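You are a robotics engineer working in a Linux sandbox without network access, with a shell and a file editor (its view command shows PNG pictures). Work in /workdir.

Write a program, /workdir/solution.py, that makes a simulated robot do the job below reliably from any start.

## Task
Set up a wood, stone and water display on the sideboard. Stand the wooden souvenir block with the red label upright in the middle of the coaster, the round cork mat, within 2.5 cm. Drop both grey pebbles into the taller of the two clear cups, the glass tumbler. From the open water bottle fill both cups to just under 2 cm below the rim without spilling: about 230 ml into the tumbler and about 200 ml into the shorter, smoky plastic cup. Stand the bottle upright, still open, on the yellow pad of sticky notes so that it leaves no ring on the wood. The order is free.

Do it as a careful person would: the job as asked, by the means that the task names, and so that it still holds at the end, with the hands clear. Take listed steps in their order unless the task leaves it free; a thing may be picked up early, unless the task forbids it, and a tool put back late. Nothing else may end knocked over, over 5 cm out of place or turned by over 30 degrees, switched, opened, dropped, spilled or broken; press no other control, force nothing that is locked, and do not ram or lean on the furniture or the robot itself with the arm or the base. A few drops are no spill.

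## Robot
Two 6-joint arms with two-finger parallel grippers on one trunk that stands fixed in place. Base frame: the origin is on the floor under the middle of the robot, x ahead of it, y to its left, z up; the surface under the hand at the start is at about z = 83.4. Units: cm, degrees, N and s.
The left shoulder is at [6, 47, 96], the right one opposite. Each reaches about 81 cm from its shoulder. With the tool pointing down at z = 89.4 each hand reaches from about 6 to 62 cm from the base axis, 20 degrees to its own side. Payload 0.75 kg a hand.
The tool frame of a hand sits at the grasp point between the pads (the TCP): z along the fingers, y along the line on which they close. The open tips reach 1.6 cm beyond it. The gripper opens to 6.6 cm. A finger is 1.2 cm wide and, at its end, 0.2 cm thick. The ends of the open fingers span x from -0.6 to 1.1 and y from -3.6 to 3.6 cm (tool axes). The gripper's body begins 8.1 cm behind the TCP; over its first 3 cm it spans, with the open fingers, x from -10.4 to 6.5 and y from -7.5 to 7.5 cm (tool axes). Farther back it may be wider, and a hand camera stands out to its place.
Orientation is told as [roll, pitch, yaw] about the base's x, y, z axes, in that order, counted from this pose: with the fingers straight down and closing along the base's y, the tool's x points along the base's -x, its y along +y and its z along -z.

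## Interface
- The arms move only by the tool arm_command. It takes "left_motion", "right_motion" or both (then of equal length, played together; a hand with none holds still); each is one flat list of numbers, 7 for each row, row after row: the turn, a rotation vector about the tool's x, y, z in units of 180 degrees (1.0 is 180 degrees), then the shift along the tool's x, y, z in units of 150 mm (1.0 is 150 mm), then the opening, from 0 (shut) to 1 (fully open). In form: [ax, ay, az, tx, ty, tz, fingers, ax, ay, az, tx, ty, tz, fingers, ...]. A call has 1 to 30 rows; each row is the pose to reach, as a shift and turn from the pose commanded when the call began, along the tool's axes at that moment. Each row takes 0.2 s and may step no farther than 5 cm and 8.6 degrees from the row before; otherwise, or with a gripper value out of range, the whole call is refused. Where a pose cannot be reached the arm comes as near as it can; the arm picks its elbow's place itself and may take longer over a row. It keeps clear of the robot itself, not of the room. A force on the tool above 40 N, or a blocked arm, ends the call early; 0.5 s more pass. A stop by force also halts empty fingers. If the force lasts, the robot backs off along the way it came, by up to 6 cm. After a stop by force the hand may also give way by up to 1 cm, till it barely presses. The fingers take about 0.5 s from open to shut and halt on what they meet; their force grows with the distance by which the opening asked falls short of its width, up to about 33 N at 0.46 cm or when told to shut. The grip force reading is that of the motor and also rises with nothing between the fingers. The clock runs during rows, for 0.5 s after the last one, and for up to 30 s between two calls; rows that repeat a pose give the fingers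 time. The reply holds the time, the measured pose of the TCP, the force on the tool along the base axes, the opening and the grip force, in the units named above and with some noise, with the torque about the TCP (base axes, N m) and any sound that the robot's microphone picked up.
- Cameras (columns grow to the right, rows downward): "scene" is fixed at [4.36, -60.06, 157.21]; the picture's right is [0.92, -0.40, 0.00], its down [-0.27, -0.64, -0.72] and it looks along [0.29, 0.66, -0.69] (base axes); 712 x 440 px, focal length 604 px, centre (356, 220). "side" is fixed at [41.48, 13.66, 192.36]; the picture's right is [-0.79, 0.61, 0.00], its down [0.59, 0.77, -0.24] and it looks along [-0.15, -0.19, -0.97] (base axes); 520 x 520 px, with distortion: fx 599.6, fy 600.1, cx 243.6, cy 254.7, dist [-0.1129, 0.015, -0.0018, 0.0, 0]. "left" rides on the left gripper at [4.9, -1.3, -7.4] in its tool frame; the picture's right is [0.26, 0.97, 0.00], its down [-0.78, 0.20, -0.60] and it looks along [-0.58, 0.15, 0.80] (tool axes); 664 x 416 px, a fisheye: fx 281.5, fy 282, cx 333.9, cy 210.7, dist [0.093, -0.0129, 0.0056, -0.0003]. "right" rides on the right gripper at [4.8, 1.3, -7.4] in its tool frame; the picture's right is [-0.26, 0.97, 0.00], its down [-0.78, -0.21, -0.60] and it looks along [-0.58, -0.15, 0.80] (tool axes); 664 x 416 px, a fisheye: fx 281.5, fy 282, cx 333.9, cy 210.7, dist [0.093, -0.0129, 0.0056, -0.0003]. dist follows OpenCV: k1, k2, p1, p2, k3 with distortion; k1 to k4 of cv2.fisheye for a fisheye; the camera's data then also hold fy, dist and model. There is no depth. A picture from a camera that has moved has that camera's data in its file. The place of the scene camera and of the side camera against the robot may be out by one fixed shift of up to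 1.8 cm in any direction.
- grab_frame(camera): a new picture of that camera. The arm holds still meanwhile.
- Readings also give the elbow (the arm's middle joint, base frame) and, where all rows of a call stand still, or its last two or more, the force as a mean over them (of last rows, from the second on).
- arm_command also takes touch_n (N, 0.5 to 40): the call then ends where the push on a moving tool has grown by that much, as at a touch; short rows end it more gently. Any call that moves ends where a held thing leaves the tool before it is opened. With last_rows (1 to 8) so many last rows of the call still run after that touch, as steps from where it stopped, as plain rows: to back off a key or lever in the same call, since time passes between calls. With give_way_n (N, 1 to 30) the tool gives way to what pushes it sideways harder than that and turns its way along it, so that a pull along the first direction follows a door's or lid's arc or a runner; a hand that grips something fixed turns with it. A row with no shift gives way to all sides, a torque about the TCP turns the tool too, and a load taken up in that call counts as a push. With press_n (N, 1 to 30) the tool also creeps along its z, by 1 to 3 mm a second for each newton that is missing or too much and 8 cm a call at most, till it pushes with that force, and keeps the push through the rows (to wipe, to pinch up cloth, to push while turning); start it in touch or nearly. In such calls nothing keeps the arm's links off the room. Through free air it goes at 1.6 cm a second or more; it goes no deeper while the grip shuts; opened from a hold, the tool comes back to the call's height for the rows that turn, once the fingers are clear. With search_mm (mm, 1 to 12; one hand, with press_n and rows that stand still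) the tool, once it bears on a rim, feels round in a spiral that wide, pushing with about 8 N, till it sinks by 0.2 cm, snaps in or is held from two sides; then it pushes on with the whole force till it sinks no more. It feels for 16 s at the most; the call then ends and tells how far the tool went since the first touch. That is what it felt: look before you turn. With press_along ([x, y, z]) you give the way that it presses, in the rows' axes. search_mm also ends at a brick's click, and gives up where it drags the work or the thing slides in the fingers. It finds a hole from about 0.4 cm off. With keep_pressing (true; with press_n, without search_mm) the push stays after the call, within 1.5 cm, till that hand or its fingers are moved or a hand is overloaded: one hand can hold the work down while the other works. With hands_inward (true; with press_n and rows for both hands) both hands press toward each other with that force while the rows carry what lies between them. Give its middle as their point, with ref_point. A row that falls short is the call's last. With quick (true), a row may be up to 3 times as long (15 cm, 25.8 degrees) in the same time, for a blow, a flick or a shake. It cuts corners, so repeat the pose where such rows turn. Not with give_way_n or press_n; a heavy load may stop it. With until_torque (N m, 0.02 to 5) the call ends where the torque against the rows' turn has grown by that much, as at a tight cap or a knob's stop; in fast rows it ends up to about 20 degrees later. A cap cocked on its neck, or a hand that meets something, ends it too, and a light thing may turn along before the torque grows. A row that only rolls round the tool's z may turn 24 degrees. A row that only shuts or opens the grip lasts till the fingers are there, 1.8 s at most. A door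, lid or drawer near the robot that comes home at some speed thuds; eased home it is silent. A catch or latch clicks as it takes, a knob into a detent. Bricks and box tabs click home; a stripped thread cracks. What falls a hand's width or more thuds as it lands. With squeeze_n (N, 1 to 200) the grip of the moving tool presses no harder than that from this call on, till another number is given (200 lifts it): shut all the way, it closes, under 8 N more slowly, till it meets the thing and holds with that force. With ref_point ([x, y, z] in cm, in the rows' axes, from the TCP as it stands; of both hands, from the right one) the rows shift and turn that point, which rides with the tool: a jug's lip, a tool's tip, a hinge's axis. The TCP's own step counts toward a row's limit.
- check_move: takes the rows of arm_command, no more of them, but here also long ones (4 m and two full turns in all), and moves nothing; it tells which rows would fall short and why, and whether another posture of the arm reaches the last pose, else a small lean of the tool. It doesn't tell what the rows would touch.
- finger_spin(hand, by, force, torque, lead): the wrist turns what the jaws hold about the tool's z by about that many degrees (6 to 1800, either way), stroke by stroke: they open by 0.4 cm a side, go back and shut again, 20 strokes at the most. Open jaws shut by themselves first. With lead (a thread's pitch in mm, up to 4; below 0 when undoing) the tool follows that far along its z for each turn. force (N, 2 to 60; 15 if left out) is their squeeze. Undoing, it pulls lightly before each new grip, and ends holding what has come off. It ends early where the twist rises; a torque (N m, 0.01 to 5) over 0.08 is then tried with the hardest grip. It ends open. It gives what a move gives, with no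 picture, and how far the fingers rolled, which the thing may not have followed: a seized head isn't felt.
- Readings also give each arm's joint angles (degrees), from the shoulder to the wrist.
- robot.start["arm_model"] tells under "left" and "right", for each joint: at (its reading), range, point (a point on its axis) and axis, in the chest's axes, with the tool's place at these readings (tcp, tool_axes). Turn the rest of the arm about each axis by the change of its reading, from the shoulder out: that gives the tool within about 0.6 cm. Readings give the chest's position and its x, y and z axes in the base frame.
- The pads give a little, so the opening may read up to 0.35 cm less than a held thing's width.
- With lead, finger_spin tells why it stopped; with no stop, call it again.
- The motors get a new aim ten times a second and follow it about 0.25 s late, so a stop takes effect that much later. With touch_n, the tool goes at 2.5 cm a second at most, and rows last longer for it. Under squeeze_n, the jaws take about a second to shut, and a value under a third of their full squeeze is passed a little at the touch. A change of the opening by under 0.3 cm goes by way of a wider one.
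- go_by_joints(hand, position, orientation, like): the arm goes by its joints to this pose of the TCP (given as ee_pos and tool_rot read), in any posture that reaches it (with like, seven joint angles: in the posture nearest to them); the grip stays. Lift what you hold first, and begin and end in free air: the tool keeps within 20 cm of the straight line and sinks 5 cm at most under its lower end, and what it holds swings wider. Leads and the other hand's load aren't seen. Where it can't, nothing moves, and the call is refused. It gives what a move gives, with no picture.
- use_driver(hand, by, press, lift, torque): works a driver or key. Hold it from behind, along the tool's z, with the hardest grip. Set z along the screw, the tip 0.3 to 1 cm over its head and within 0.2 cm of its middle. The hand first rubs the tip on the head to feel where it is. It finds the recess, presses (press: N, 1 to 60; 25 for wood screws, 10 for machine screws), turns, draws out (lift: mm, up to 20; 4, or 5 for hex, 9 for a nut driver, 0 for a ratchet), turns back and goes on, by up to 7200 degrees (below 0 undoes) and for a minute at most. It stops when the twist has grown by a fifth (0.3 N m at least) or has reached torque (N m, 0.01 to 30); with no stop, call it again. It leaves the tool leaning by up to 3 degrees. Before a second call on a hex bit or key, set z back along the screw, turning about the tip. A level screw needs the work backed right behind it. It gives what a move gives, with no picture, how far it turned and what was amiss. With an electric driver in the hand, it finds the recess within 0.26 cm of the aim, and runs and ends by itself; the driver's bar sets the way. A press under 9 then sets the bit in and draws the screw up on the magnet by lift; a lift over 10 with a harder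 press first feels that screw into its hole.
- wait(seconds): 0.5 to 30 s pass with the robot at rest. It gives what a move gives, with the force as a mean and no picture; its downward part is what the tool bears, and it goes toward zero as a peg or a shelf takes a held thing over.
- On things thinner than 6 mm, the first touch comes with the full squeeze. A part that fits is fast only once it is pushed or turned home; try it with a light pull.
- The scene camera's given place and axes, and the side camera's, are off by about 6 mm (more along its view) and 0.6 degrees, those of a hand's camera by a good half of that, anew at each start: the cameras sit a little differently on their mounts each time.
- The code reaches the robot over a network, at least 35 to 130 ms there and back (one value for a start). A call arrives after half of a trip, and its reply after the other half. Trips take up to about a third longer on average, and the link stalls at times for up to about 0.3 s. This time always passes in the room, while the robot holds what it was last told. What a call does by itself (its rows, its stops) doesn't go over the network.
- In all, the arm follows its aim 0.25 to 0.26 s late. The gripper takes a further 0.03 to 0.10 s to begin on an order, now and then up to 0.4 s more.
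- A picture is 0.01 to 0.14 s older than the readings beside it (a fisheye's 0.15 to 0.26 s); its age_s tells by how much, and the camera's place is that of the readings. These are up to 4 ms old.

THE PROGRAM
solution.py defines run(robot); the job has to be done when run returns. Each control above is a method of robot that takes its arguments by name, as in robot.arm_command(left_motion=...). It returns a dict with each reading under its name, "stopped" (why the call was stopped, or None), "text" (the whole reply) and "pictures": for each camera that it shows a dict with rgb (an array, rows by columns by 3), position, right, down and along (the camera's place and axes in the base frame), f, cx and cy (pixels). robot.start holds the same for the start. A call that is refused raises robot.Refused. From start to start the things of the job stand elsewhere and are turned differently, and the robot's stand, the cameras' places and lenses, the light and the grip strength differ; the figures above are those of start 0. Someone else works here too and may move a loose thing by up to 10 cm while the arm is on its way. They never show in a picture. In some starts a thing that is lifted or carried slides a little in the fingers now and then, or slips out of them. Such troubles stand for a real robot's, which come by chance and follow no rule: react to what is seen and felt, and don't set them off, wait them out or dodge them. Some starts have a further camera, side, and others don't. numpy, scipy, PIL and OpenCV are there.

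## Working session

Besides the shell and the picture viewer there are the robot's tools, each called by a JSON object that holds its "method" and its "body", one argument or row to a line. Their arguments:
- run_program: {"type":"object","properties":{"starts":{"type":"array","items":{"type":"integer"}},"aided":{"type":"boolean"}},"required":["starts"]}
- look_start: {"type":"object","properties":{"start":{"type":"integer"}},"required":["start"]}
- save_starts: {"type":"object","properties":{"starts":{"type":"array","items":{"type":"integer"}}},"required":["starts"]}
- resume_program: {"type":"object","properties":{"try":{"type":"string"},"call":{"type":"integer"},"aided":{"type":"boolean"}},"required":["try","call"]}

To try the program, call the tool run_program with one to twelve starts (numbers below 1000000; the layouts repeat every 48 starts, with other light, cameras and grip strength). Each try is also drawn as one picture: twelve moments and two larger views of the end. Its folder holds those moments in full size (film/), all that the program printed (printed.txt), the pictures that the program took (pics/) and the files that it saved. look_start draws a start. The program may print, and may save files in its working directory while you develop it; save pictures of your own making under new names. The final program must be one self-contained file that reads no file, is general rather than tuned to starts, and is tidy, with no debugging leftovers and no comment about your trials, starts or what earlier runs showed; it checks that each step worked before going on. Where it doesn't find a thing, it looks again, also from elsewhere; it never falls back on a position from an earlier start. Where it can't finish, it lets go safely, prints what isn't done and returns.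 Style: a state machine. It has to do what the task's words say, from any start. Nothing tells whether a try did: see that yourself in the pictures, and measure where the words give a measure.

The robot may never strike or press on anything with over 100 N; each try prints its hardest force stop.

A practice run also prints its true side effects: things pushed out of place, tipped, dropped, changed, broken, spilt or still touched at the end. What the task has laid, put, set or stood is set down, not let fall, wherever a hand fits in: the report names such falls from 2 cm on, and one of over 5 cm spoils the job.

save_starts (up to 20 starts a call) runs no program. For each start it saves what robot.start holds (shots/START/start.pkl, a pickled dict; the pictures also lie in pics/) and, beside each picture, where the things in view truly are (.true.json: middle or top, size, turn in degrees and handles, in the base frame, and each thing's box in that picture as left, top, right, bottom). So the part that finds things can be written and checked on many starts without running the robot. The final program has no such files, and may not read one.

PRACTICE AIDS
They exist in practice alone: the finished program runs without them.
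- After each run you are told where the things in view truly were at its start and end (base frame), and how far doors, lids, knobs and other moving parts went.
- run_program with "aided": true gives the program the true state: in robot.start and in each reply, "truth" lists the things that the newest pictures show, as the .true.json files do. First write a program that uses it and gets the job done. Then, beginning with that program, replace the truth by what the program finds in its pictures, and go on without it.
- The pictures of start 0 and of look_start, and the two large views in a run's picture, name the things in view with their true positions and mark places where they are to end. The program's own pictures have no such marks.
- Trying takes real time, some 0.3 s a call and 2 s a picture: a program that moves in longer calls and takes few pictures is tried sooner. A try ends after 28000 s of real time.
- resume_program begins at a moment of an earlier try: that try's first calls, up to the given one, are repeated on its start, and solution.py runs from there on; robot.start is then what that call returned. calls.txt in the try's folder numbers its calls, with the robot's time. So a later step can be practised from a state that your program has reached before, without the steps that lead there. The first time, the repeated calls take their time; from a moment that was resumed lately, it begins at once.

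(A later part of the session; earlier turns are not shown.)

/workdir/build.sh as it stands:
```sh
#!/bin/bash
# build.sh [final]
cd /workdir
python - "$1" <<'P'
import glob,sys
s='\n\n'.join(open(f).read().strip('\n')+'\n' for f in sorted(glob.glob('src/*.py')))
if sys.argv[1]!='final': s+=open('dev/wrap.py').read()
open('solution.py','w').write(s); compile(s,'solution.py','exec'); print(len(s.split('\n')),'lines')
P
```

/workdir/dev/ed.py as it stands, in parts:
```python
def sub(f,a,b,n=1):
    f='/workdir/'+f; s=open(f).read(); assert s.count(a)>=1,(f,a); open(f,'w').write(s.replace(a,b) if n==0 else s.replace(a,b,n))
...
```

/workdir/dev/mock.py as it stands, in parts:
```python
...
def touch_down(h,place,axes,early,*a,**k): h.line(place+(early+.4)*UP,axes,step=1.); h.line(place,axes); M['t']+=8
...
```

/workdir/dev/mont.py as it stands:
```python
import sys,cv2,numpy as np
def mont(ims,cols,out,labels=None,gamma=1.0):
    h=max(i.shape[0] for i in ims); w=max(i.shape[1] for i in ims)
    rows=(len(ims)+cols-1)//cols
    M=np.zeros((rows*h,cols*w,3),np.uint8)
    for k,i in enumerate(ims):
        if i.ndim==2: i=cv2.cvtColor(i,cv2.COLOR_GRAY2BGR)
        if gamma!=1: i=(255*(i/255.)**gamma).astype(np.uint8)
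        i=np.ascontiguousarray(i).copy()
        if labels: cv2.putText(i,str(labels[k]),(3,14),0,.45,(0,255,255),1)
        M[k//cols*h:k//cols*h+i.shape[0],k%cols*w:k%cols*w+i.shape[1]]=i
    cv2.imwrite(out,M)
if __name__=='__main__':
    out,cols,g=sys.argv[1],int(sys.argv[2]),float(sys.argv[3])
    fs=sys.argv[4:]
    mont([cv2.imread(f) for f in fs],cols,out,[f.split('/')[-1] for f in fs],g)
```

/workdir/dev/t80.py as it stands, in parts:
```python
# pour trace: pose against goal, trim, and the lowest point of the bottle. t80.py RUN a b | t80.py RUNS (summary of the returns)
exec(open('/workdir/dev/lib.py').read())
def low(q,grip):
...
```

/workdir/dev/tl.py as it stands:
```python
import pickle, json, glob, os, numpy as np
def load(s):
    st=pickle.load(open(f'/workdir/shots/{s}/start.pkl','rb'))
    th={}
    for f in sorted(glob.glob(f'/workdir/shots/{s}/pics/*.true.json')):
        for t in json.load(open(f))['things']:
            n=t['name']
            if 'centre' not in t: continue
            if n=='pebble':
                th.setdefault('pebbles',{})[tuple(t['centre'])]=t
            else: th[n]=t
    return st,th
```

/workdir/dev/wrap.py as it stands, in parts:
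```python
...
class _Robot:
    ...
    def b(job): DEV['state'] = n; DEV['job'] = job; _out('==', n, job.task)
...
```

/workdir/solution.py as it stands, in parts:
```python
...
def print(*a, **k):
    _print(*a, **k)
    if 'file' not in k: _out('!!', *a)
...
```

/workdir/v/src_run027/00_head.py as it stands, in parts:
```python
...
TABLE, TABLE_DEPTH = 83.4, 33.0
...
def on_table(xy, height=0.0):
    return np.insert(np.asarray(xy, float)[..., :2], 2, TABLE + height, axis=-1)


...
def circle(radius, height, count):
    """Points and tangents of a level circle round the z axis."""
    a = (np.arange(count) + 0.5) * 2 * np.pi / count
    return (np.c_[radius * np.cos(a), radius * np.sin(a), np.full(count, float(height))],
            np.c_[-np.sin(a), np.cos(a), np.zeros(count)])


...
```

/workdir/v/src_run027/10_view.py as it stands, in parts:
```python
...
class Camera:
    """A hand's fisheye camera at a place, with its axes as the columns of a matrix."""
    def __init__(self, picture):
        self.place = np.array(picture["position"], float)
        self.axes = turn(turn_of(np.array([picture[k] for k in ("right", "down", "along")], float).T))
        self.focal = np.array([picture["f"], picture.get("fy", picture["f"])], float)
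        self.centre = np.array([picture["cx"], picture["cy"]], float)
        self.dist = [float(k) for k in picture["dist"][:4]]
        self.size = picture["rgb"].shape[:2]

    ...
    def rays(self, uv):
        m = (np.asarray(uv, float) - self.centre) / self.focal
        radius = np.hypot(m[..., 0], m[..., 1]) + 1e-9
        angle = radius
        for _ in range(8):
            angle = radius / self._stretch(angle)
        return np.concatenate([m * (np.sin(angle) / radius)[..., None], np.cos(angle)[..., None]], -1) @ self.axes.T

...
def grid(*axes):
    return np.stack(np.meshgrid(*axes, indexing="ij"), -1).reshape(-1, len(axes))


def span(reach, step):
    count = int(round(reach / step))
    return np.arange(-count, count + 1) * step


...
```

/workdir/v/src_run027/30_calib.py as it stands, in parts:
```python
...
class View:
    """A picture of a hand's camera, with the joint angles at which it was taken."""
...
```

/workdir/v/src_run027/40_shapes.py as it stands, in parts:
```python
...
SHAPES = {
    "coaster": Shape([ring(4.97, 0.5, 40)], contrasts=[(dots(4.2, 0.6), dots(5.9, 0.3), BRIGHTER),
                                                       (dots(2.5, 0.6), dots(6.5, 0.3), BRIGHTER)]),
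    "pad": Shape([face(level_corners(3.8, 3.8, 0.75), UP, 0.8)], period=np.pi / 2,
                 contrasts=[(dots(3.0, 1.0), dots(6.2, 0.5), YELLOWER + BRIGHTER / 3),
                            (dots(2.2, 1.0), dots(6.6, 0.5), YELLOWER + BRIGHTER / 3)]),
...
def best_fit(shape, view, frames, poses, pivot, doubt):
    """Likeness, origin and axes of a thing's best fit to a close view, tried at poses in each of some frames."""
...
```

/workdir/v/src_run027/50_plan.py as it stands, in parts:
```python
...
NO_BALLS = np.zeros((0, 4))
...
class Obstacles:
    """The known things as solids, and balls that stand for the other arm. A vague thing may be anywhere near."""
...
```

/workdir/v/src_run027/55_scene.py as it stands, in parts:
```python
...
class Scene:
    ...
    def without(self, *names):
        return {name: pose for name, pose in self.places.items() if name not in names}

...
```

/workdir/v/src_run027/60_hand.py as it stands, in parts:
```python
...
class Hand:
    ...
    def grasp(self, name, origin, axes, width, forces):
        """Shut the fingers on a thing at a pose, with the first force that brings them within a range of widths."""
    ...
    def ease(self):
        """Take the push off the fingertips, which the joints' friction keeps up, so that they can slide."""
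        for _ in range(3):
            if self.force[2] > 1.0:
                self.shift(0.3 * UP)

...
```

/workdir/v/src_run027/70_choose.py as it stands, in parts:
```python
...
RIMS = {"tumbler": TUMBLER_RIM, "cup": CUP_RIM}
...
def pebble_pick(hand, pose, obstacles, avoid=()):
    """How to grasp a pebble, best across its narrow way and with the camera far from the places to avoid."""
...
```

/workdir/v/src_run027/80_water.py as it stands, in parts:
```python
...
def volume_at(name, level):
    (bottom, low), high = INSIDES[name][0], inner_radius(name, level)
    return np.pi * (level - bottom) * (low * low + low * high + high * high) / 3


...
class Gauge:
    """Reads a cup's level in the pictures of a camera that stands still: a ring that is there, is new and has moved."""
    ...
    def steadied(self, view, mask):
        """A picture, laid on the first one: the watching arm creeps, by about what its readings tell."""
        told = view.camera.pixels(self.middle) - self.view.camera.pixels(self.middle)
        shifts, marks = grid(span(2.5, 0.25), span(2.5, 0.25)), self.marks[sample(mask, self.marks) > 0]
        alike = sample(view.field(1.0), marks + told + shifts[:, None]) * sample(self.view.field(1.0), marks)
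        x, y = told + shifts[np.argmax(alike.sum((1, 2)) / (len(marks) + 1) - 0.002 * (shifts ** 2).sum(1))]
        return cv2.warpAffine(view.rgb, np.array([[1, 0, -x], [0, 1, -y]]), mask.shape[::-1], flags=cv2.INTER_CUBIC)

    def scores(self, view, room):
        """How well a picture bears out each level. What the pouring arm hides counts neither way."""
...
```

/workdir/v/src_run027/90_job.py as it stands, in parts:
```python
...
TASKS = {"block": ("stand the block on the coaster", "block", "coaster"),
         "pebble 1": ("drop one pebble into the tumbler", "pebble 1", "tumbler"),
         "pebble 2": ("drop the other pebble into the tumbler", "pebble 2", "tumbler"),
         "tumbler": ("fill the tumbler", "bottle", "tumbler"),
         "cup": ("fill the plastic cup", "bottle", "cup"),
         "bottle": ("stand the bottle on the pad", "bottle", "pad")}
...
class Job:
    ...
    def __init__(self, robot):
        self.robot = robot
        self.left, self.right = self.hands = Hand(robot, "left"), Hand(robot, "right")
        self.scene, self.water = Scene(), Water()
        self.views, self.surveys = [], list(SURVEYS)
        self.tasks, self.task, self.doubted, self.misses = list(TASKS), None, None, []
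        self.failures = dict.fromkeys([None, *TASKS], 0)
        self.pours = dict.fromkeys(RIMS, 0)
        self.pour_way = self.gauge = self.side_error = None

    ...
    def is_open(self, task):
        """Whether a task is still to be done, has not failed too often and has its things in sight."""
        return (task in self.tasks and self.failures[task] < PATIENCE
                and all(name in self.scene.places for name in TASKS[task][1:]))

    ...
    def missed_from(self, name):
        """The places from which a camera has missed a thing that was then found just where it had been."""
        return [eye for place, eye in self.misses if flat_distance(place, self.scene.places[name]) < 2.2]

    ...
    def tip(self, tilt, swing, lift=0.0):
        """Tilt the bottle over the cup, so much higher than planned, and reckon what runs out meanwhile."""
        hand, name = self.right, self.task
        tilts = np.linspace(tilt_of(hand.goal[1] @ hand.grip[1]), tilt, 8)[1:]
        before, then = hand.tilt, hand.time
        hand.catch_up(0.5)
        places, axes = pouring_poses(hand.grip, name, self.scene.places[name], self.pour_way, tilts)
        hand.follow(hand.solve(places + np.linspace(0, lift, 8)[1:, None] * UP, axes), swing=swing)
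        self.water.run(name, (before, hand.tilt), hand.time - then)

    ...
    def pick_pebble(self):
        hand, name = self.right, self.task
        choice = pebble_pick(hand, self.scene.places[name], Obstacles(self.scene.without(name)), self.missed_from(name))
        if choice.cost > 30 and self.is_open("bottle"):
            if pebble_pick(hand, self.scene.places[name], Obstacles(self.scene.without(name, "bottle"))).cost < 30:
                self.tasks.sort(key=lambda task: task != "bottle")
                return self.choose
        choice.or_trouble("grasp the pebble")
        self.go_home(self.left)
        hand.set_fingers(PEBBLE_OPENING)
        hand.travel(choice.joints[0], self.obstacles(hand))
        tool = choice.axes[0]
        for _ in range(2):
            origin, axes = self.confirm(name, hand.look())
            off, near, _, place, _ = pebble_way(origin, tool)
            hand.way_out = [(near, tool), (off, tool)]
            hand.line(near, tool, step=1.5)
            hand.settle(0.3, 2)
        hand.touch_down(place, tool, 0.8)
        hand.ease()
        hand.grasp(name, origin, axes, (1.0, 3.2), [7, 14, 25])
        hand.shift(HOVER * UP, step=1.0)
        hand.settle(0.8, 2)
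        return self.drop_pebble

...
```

```bash
cd /workdir && python - <<'E'
exec(open('/workdir/dev/ed.py').read())
sub('src/90_job.py','''        hand, name = self.right, self.task
        choice = pebble_pick(hand, self.scene.places[name], Obstacles(self.scene.without(name)), self.missed_from(name))
        if choice.cost > 30 and self.is_open("bottle"):
            if pebble_pick(hand, self.scene.places[name], Obstacles(self.scene.without(name, "bottle"))).cost < 30:
''','''        """Pinch a pebble, from another side than any that has failed. A bottle that is in the way goes first."""
        hand, name, pose = self.right, self.task, self.scene.places[self.task]
        choice = pebble_pick(hand, pose, Obstacles(self.scene.without(name)), self.missed_from(name) + self.tried[name])
        if choice.cost > 30 and self.is_open("bottle"):
            if pebble_pick(hand, pose, Obstacles(self.scene.without(name, "bottle"))).cost < 30:
''')
sub('src/90_job.py','''        hand.touch_down(place, tool, 0.8)
        hand.ease()
        hand.grasp(name, origin, axes, (1.0, 3.2), [7, 14, 25])
''','''        self.tried[name].append(near + tool @ hand.mount.place)
        hand.touch_down(place, tool, 0.8)
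        hand.ease()
        hand.grasp(name, origin, axes, (1.5, 3.2), [7, 14, 25])
''')
sub('src/90_job.py','''        self.failures = dict.fromkeys([None, *TASKS], 0)
''','''        self.failures, self.tried = dict.fromkeys([None, *TASKS], 0), {task: [] for task in TASKS}
''')
E
./build.sh; awk 'length>120' src/*.py | head -3 | cut -c1-80; timeout 500 python dev/mock.py 0-47 13 q slip 2>&1 | tail -8 | cut -c1-300; awk '$1>=240 && $1<=268' runs/028_start183/dev.txt | cut -c1-170
```

```text
2192 lines
 3/13 ok   t356 cpu 17 pics48 pitch 8 tilt45 gap(-2.5, 'tumbler', 'recover', 'right') cost(20, 'grasp the block') 2 (slip) | drop_pebble:pebble 1 slipped out of fingers.
23/13 ok   t371 cpu 18 pics51 pitch 8 tilt45 gap(-0.9, 'lid', 'pick_bottle', 'right') cost(4, 'look at the cup') 2 (slip) | pour:bottle slipped out of fingers.
37/13 ok   t364 cpu 20 pics51 pitch17 tilt45 gap(-1.2, 'lamp', 'survey', 'right') cost(3, 'grasp the pebble') 2 (slip) | pour:bottle slipped out of fingers.
38/13 FAIL t319 cpu 17 pics41 pitch 8 tilt45 gap(0.4, 'bottle', 'pick_pebble', 'right') cost(152, 'grasp the pebble') 7 (slip) | drop_pebble:pebble 2 slipped out of fingers. | pick_pebble:no room to grasp pebble.
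41/13 ok   t344 cpu 18 pics48 pitch 9 tilt45 gap(-2.5, 'tumbler', 'recover', 'right') cost(5, 'look at the pebble 1') 2 (slip) | drop_pebble:pebble 1 slipped out of fingers.
failed 1 of 48 risk, pebble time, time [  1.19   9.29 345.41]
240 316.5    level v47 tilt 85.4 86 peak 6.80 (0.39) est 6.78+-0.22 bias 0.3 ease 28 content 272 prior 6.69 
245 323.2 == check_level tumbler
247 324.2    level v48 tilt 47.1 47 peak 7.45 (0.40) est 7.34+-0.16 bias 0.5 ease 28 content 249 prior 7.25 calm
247 324.2 == aim_bottle cup
249 325.3    held v49 [0.46 0.47 0.43 0.51 0.43] change [ 0.44 -0.1   0.21] [-0.3 -1.3  0. ] tilt 47.0 w 5.71 true tilt 47 centre err [-0.09  0.28  0.05]
249 325.3    choice pour into the cup cost 0.8 [ 67.5 -78.    1.2] q [ 50.  30.  90. -74.  70.  66.]
249 325.3    choice look at the cup cost 3.7 [-37.5  36.   40. ] q [  69.    3.  114.  117.  -29. -100.]
254 334.7    spot cup v50 left range 41 scores [0.31 0.28 0.3  0.24 0.31] NONE
254 334.7 !! Trouble: the cup is not where it was.
254 334.7 == recover cup
256 338.1    choice look at the cup cost 1.5 [-30.  50.  30.] q [  63.   29.   65.  154.  -53. -138.]
259 340.6    choice look at the cup cost 3.8 [-52.5  60.   42. ] q [50. 15. 62.  1. 73. -2.]
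264 349.8    spot cup v51 left range 32 scores [0.63 0.63 0.63 0.63 0.63] err [-0.44  0.39  0.14] yaw 0 tilt 0.3
264 349.8    spot cup v52 left range 45 scores [0.57 0.53 0.54 0.57 0.53] err [ 0.04 -0.3  -0.1 ] yaw 0 tilt 0.5
264 349.8    refind cup [51, 52]  0.61[ 55.3 -11.    0. ] 0.22[54.1 -9.9  0. ]; -> [ 55.25 -11.     0.  ] True truth [ 55.3 -11.2  83.4]
264 349.8 == aim_bottle cup
266 351.6    held v53 [0.44 0.42 0.48 0.52 0.51] change [0.58 0.18 0.06] [ 0.6 -2.5  0. ] tilt 44.9 w 5.71 true tilt 46 centre err [0.07 0.3  0.07]
266 351.6    choice pour into the cup cost 0.8 [ 67.5 -78.    1.2] q [ 50.  31.  87. -71.  72.  63.]
266 351.6    choice look at the cup cost 6.4 [-52.5  36.   52. ] q [ 50. -29. 137.   8.  19.  -9.]
```

```bash
cd /workdir && ./build.sh final && cp -r src v/src_run029 && cp solution.py v/final_029.py && python -m pyflakes solution.py 2>&1 | head; grep -nE 'open\(|pickle|truth|DEV|start [0-9]' solution.py | head; ls runs/028_start183 runs/028_start183/film; ls runs/028_start183/pics | tail -4; tail -3 runs/028_start183/calls.txt | cut -c1-200; python -c "
from PIL import Image; import glob
for f in sorted(glob.glob('runs/028_start183/film/*.png'))[-3:]: print(f, Image.open(f).size)"; sed -n 1,60p dev/lib.py | cut -c1-200
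```

```text
2084 lines
python3.13: No module named pyflakes
1663:    def is_open(self, task):
1925:        if choice.cost > 30 and self.is_open("bottle"):
runs/028_start183:
calls.txt
dev.txt
film
film.png
log.pkl
pics
printed.txt
solution.py

runs/028_start183/film:
00_0s.png
01_17s.png
02_74s.png
03_92s.png
04_122s.png
05_145s.png
06_188s.png
07_224s.png
08_281s.png
09_330s.png
10_416s.png
11_463s.png
386_right.json
386_right.png
389_right.json
389_right.png
353 452.3 s grab_frame
354 460.5 s arm_command
355 463.2 s arm_command
runs/028_start183/film/09_330s.png (640, 400)
runs/028_start183/film/10_416s.png (640, 400)
runs/028_start183/film/11_463s.png (640, 400)
import sys,glob,pickle,json,os,time
sys.path.insert(0,'/workdir/dev')
exec(''.join(open(f).read() for f in sorted(glob.glob('/workdir/src/*.py'))))
from mont import mont
from tl import load
np.set_printoptions(precision=2,suppress=True,linewidth=170)
def reading_axes(a): return Rotation.from_euler('xyz',a,degrees=True).as_matrix()@TOOL_DOWN
def given_mount(st,h):
    C=Camera(st['pictures'][h]); Rt=reading_axes(st[h+'_tool_rot'])
    return C.posed(Rt.T@(C.place-st[h+'_ee_pos']),Rt.T@C.axes)
def load_survey(d):
    rec=pickle.load(open(d+'/rec.pkl','rb')); st=rec[0]
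    for h in('left','right'):
        j=json.load(open(f'{d}/pics/000_{h}.json')); j['rgb']=cv2.imread(f'{d}/pics/000_{h}.png')[:,:,::-1]; st['pictures'][h]=j
    return st,rec
def truth_of(s):
    _,th=load(s%48); return th
def draw(im,uv,col=(0,0,255),k=1):
    for u,v in np.reshape(uv,(-1,2)):
        if 0<=(u+.5)*k<im.shape[1]-1 and 0<=(v+.5)*k<im.shape[0]-1: im[int((v+.5)*k),int((u+.5)*k)]=col
def survey_views(d,skip=('rshut','r7','r8','l3','l4')):
    st,rec=load_survey(d); V=[]
    for h in('right','left'):
        m=given_mount(st,h); Ps=[(r['pictures'][h],r['extra']['tag']) for r in rec[1:] if h in r['pictures'] and r['extra']['tag'] not in skip]
        c=calibrate_mount(m,[p['rgb'] for p,_ in Ps[:2]]); mask=finger_mask(c,6.6,4)
        for p,tag in Ps+[(st['pictures'][h],h[0]+'s')]:
            C=Camera(p); Rt=C.axes@m.axes.T; tcp=C.place-Rt@m.place
            v=View(h,inverse(h,tcp,Rt,1)[0],c,np.ascontiguousarray(p['rgb']),mask); v.tag=tag; V.append(v)
    return V
def ortho(V,P,stat=np.nanmedian):
    import warnings; warnings.simplefilter('ignore'); S=[]
    for v in V:
        uv=v.camera.pixels(P); im=sample(v.rgb[:,:,::-1].astype(np.float32),uv); im[~v.shows(uv)|(np.linalg.norm(P-v.camera.place,axis=-1)>60)]=np.nan; S.append(im)
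    return np.nan_to_num(stat(S,0)).astype(np.uint8)
def cached_views(s):
    V=[]
    for side,j,md,rgb,mask,p,a,tag in pickle.load(open(f'/workdir/v/views{s}.pkl','rb')):
        m=Camera.__new__(Camera); m.__dict__.update(md); v=View(side,j,m,rgb,mask); v.camera=v.camera.posed(p,a); v.tag=tag
        v.tool=a@m.axes.T; v.tcp=p-v.tool@m.place; V.append(v)
    return V
LAY=pickle.load(open('/workdir/v/layouts.pkl','rb'))
def ticks(im,k,r0,c0,step=1):
    im=np.ascontiguousarray(im)
    for i in np.arange(r0%(k*step),im.shape[0],k*step):
        for j in np.arange(c0%(k*step),im.shape[1],k*step):
            cv2.circle(im,(int(j),int(i)),1+(i==r0 or j==c0),(0,255,0),-1) if (i==r0 or j==c0 or ((i-r0)%(5*k)==0 and (j-c0)%(5*k)==0)) else im.__setitem__((int(i),int(j)),(0,255,0))
    return im
def true_places(s):
    l=LAY[s%48]; P={n:np.r_[l[n],0] for n in('coaster','tumbler','cup','bottle','pad','lid','chest') if np.isfinite(l[n]).all()}
    P['block']=np.r_[l['block']+[0,.9],0]; P['pad'][2]=np.radians(l['padyaw']); P['trophy']=np.r_[l['chest']+[-.7,-15.7],0]; P['wall']=np.array([l['chest'][0]+8.3,0,0])
    for i,p in enumerate(l['pebbles']): P[f'pebble {i+1}']=np.r_[p[0],0]
    return P
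def wo(P,*n): return {k:v for k,v in P.items() if k not in n}
TRUE_NAMES = {'block': 'wooden souvenir block', 'bottle': 'water bottle', 'cup': 'clear pen cup', 'pad': 'sticky notes', 'trophy': 'brass trophy', 'chest': 'keepsake chest'}
class Run:
    def __init__(s,d):
        s.d=d=glob.glob('/workdir/runs/'+d)[0]; s.log=pickle.load(open(d+'/log.pkl','rb')); s.recs=s.log['views']; s.start=int(d.split('start')[1]); s.name=d.split('/')[-1]
        s.files=[f for f in sorted(glob.glob(d+'/pics/*.png')) if not os.path.basename(f).startswith('000')]; s.events=s.log['events']
    def view(s,i):
        r=s.recs[i]; f=s.files[r['pic']] if r['pic']>=0 else s.d+'/pics/000_%s.png'%r['side']
```

View /workdir/runs/028_start183/film.png

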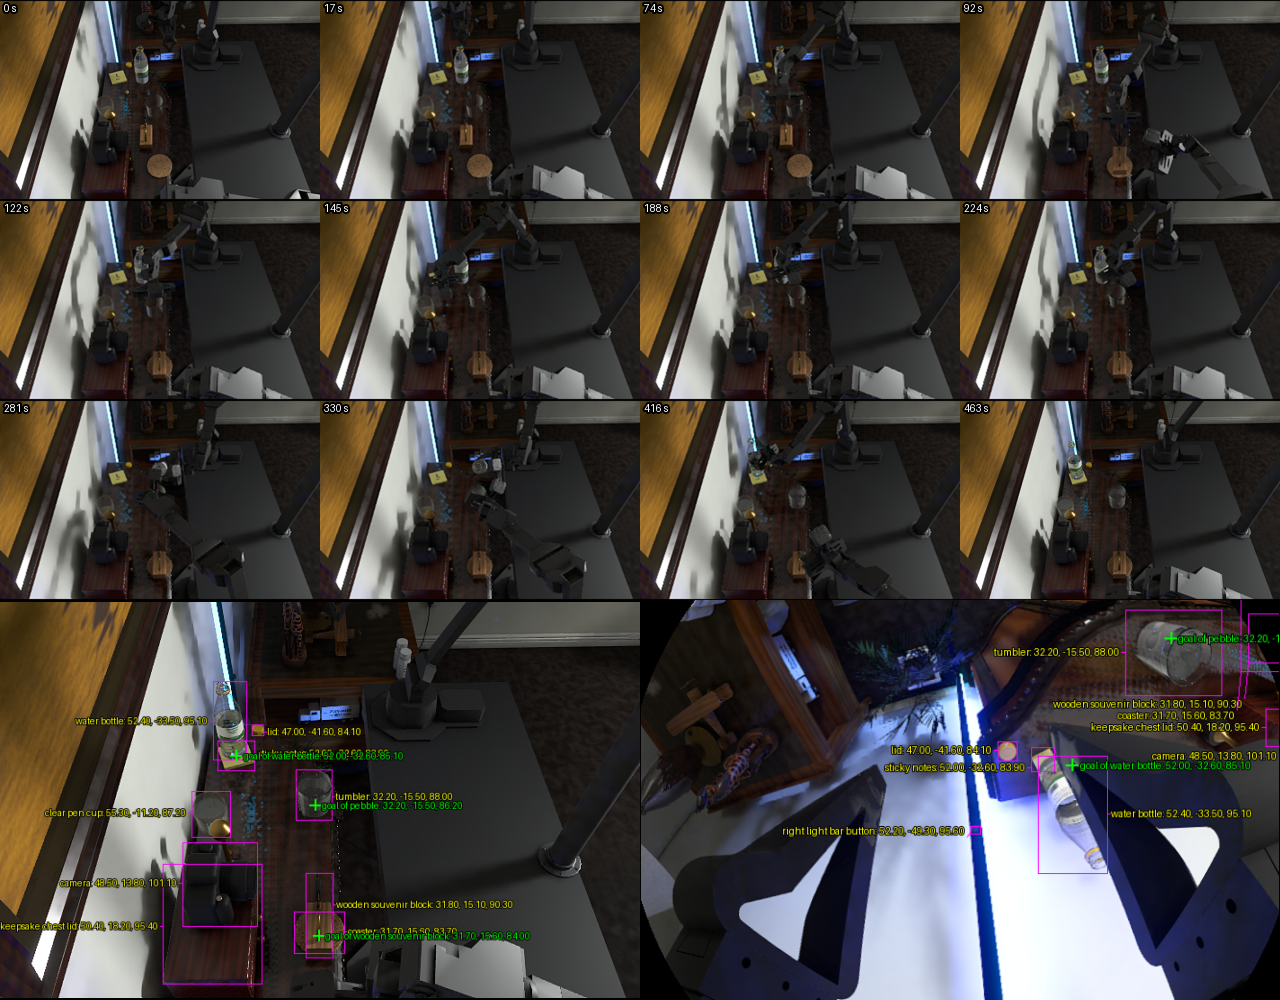

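```bash
cd /workdir && cat > dev/levels.py <<'E'
# levels.py 'RUNS*': water levels from the saved pictures alone; crops with the rim (green) and 2 cm below it (red) in v/a.png
exec(open('/workdir/dev/lib.py').read())
def picture(f):
    j=json.load(open(f[:-4]+'.json')); j['rgb']=np.ascontiguousarray(cv2.imread(f)[:,:,::-1]); return j
class Flat(View):
    def __init__(s,p):
        c=Camera(p); mask=np.zeros(c.size,np.uint8); cv2.circle(mask,tuple(int(x) for x in c.centre),330,1,-1)
        s.cam=c; View.__init__(s,'left',np.zeros(6),c,p['rgb'],mask)
    def locate(s,o): s.camera=s.cam; s.tcp=s.cam.place+7*s.cam.axes[:,2]
tiles=[]
for d in sorted(sum((glob.glob('runs/'+a) for a in sys.argv[1:]),[])):
    P=[picture(f) for f in sorted(glob.glob(d+'/pics/*_left.png'))]; series=[[P[0]]]
    for p in P[1:]:
        if np.linalg.norm(np.subtract(p['position'],series[-1][-1]['position']))<.6: series[-1].append(p)
        else: series.append([p])
    series=[s for s in series if len(s)>4]; o=''; row=[]
    for k,s in enumerate(series):
        name='tumbler' if k==0 else 'cup'; a,b=Flat(s[1]),Flat(s[-1]); c=a.camera; ray=c.rays(c.centre-[0,95])
        guess=c.place+ray*(TABLE+4.3-c.place[2])/ray[2]; st=span(6,.3)
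        sc,origin,axes=best_fit(SHAPES[name],a,[(on_table(guess),np.eye(3))],grid(st,st,[0.]),a.tcp,(.03,.6,.6,.08))
        G=Gauge(name,a,origin,axes); scores=G.scores(b,NO_BALLS); level=G.levels[np.argmax(scores)]
        o+='  %s %.2f below the rim, %.0f ml (fit %.2f, ring %.2f)'%(name,RIMS[name][0]-level,volume_at(name,level),sc,scores.max())
        im=G.steadied(b,b.mask)[:,:,::-1]; mid=G.rings.mean((0,1)); h=int(6.2*c.focal[0]/np.linalg.norm(origin-c.place))+6; K=150/h
        M=np.array([[K,0,K*(h-mid[0])],[0,K,K*(h-mid[1])]]); t=cv2.warpAffine(im,M,(300,300),flags=cv2.INTER_CUBIC)
        t=(255*np.clip(t/max(np.percentile(t,98),1),0,1)**.8).astype(np.uint8)
        ring=G.rings[np.argmin(np.abs(G.levels-(RIMS[name][0]-2)))]
        for u in ring[::5]: cv2.circle(t,tuple(int(round(x)) for x in M@[*u,1]),1,(0,0,255),-1)
        cv2.putText(t,d[-3:]+' '+name,(4,14),0,.5,(0,255,255),1); row.append(t)
    tiles+=row; print(d[-3:],o,flush=True)
tiles+=[np.zeros((300,300,3),np.uint8)]*(-len(tiles)%4)
cv2.imwrite('v/a.png',np.vstack([np.hstack(tiles[i:i+4]) for i in range(0,len(tiles),4)]))
E
rm -f v/a.png; python dev/levels.py '028*'
```

```text
179   tumbler 1.80 below the rim, 234 ml (fit 0.57, ring 0.38)  cup 1.95 below the rim, 194 ml (fit 0.55, ring 0.86)
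180   tumbler 1.80 below the rim, 234 ml (fit 0.58, ring 0.55)  cup 2.05 below the rim, 190 ml (fit 0.51, ring 0.74)
181   tumbler 1.95 below the rim, 228 ml (fit 0.62, ring 0.53)  cup 1.45 below the rim, 214 ml (fit 0.42, ring 0.71)
182   tumbler 1.75 below the rim, 236 ml (fit 0.62, ring 0.45)  cup 1.75 below the rim, 202 ml (fit 0.46, ring 0.71)
183   tumbler 1.70 below the rim, 239 ml (fit 0.60, ring 0.35)  cup 2.00 below the rim, 192 ml (fit 0.31, ring 0.78)
184   tumbler 1.90 below the rim, 230 ml (fit 0.61, ring 0.31)  cup 1.60 below the rim, 208 ml (fit 0.56, ring 0.78)
185   tumbler 5.80 below the rim, 76 ml (fit 0.59, ring 0.35)
186   tumbler 1.95 below the rim, 228 ml (fit 0.61, ring 0.35)  cup 1.90 below the rim, 196 ml (fit 0.44, ring 0.69)
```

View /workdir/v/a.png

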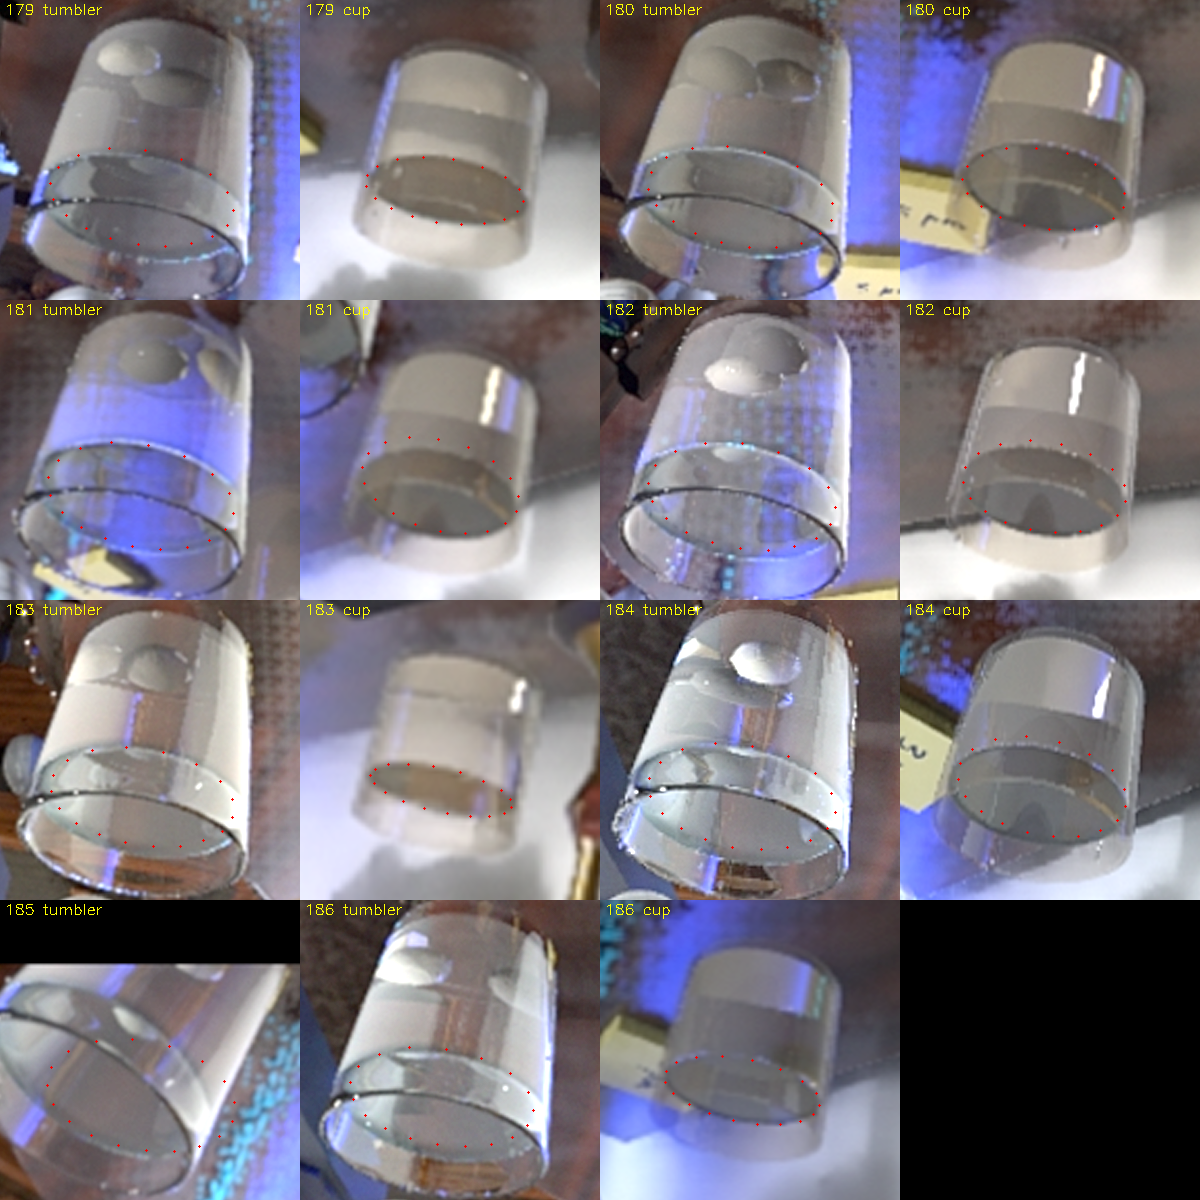

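```bash
cd /workdir && python - <<'E'
import json,glob,numpy as np
last=None
for f in sorted(glob.glob('runs/028_start185/pics/*_left.json'))[5:]:
    p=np.array(json.load(open(f))['position']); print(f[-13:-10],p.round(2),end=' | ')
E
grep -E 'level v|== (pour|aim|check_l)' runs/028_start185/dev.txt | cut -c1-125
```

```text
046 [ 36.34   3.2  106.82] | 085 [ 18.1   26.83 112.37] | 088 [ 27.45  45.72 112.33] | 198 [ 30.17  12.34 102.35] | 205 [ 30.21  12.22 102.4 ] | 220 [ 30.2   12.13 102.37] | 224 [ 30.21  12.12 102.37] | 228 [ 30.22  12.11 102.36] | 232 [ 30.22  12.1  102.35] | 236 [ 30.22  12.09 102.34] | 239 [ 30.23  12.09 102.33] | 247 [ 30.23  12.09 102.31] | 251 [ 30.23  12.09 102.29] | 254 [ 30.24  12.08 102.28] | 257 [ 30.24  12.08 102.27] | 265 [ 30.26  12.08 102.22] | 270 [ 29.89  12.35 102.21] | 277 [ 29.76  12.41 102.19] | 282 [ 29.75  12.41 102.29] | 286 [ 29.74  12.41 102.33] | 291 [ 29.73  12.42 102.38] | 295 [ 29.72  12.43 102.4 ] | 298 [ 29.72  12.43 102.43] | 301 [ 29.72  12.42 102.44] | 307 [ 29.69  12.45 102.51] | 312 [ 29.69  12.43 102.58] | 315 [ 29.69  12.43 102.6 ] | 318 [ 29.69  12.43 102.61] | 325 [ 29.66  12.45 102.65] | 331 [35.17  0.48 98.57] | 168 245.2 == aim_bottle tumbler
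179 263.2 == pour tumbler
193 274.4    level v34 tilt 73.5 74 peak 2.05 (0.37) est 2.04+-0.24 bias 0.2 ease 26 content 456 prior 1.92 
197 277.0    level v35 tilt 77.7 78 peak 2.15 (0.33) est 2.72+-0.42 bias -0.0 ease 26 content 429 prior 2.77 
201 279.7    level v36 tilt 79.6 80 peak 1.05 (0.27) est 3.49+-0.62 bias -0.0 ease 26 content 399 prior 3.48 
205 282.3    level v37 tilt 81.8 82 peak 4.40 (0.36) est 4.37+-0.68 bias 0.1 ease 26 content 368 prior 4.26 
209 284.9    level v38 tilt 83.4 84 peak 5.75 (0.28) est 5.17+-0.82 bias 0.1 ease 26 content 337 prior 5.17 
212 286.8    level v39 tilt 83.5 84 peak 5.70 (0.29) est 5.65+-0.86 bias 0.1 ease 26 content 318 prior 5.64 
217 293.0 == check_level tumbler
219 294.0    level v40 tilt 46.7 47 peak 6.50 (0.37) est 6.35+-0.24 bias 0.6 ease 27 content 288 prior 6.09 calm
219 294.0 == pour tumbler
223 299.8    level v41 tilt 83.0 84 peak 6.50 (0.35) est 6.42+-0.20 bias 0.7 ease 28 content 286 prior 6.37 
226 301.6    level v42 tilt 85.2 86 peak 6.55 (0.37) est 6.62+-0.20 bias 0.5 ease 27 content 277 prior 6.70 
229 303.5    level v43 tilt 85.1 86 peak 6.90 (0.38) est 6.94+-0.20 bias 0.4 ease 27 content 264 prior 6.95 
234 310.0 == check_level tumbler
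236 311.0    level v44 tilt 47.1 48 peak 7.25 (0.38) est 7.31+-0.17 bias 0.5 ease 27 content 248 prior 7.31 calm
236 311.0 == aim_bottle cup
247 326.8 == pour cup
252 334.1    level v49 tilt 87.7 88 peak 1.15 (0.31) est 0.75+-0.45 bias 0.3 ease 27 content 232 prior 0.72 
256 336.9    level v50 tilt 89.4 90 peak 2.15 (0.57) est 2.03+-0.35 bias 0.7 ease 28 content 194 prior 1.70 
261 340.3    level v51 tilt 91.4 92 peak 3.25 (0.58) est 3.30+-0.19 bias 0.9 ease 28 content 144 prior 3.20 
264 342.2    level v52 tilt 91.8 93 peak 3.60 (0.45) est 3.73+-0.18 bias 0.7 ease 29 content 126 prior 3.86 
267 344.1    level v53 tilt 91.8 93 peak 3.85 (0.47) est 3.95+-0.17 bias 0.3 ease 30 content 118 prior 4.12 
270 346.0    level v54 tilt 92.4 93 peak 4.10 (0.48) est 4.15+-0.15 bias 0.1 ease 30 content 110 prior 4.21 
274 352.4 == check_level cup
276 353.3    level v55 tilt 46.2 47 peak 4.65 (0.64) est 4.61+-0.13 bias 0.3 ease 30 content 93 prior 4.48 calm
276 353.3 == pour cup
280 360.3    level v56 tilt 92.9 94 peak 4.65 (0.52) est 4.66+-0.12 bias 0.3 ease 30 content 91 prior 4.66 
283 362.2    level v57 tilt 94.3 95 peak 4.75 (0.47) est 4.93+-0.16 bias 0.1 ease 29 content 79 prior 5.02 
286 364.1    level v58 tilt 94.4 95 peak 5.20 (0.44) est 5.20+-0.17 bias -0.0 ease 29 content 69 prior 5.23 
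291 371.3 == check_level cup
293 372.3    level v59 tilt 46.6 47 peak 5.65 (0.62) est 5.62+-0.10 bias 0.1 ease 29 content 51 prior 5.57 calm
```

```bash
cd /workdir && sed -i "s/series\[-1\]\[-1\]\['position'\]))<.6: series/series[-1][-1]['position']))<.6 and np.dot(p['along'],series[-1][-1]['along'])>.999: series/" dev/levels.py && python dev/levels.py '028_start185'; cmp solution.py v/final_029.py && echo final in place
```

```text
185   tumbler 1.95 below the rim, 228 ml (fit 0.59, ring 0.34)  cup 1.85 below the rim, 198 ml (fit 0.47, ring 0.59)
final in place
```

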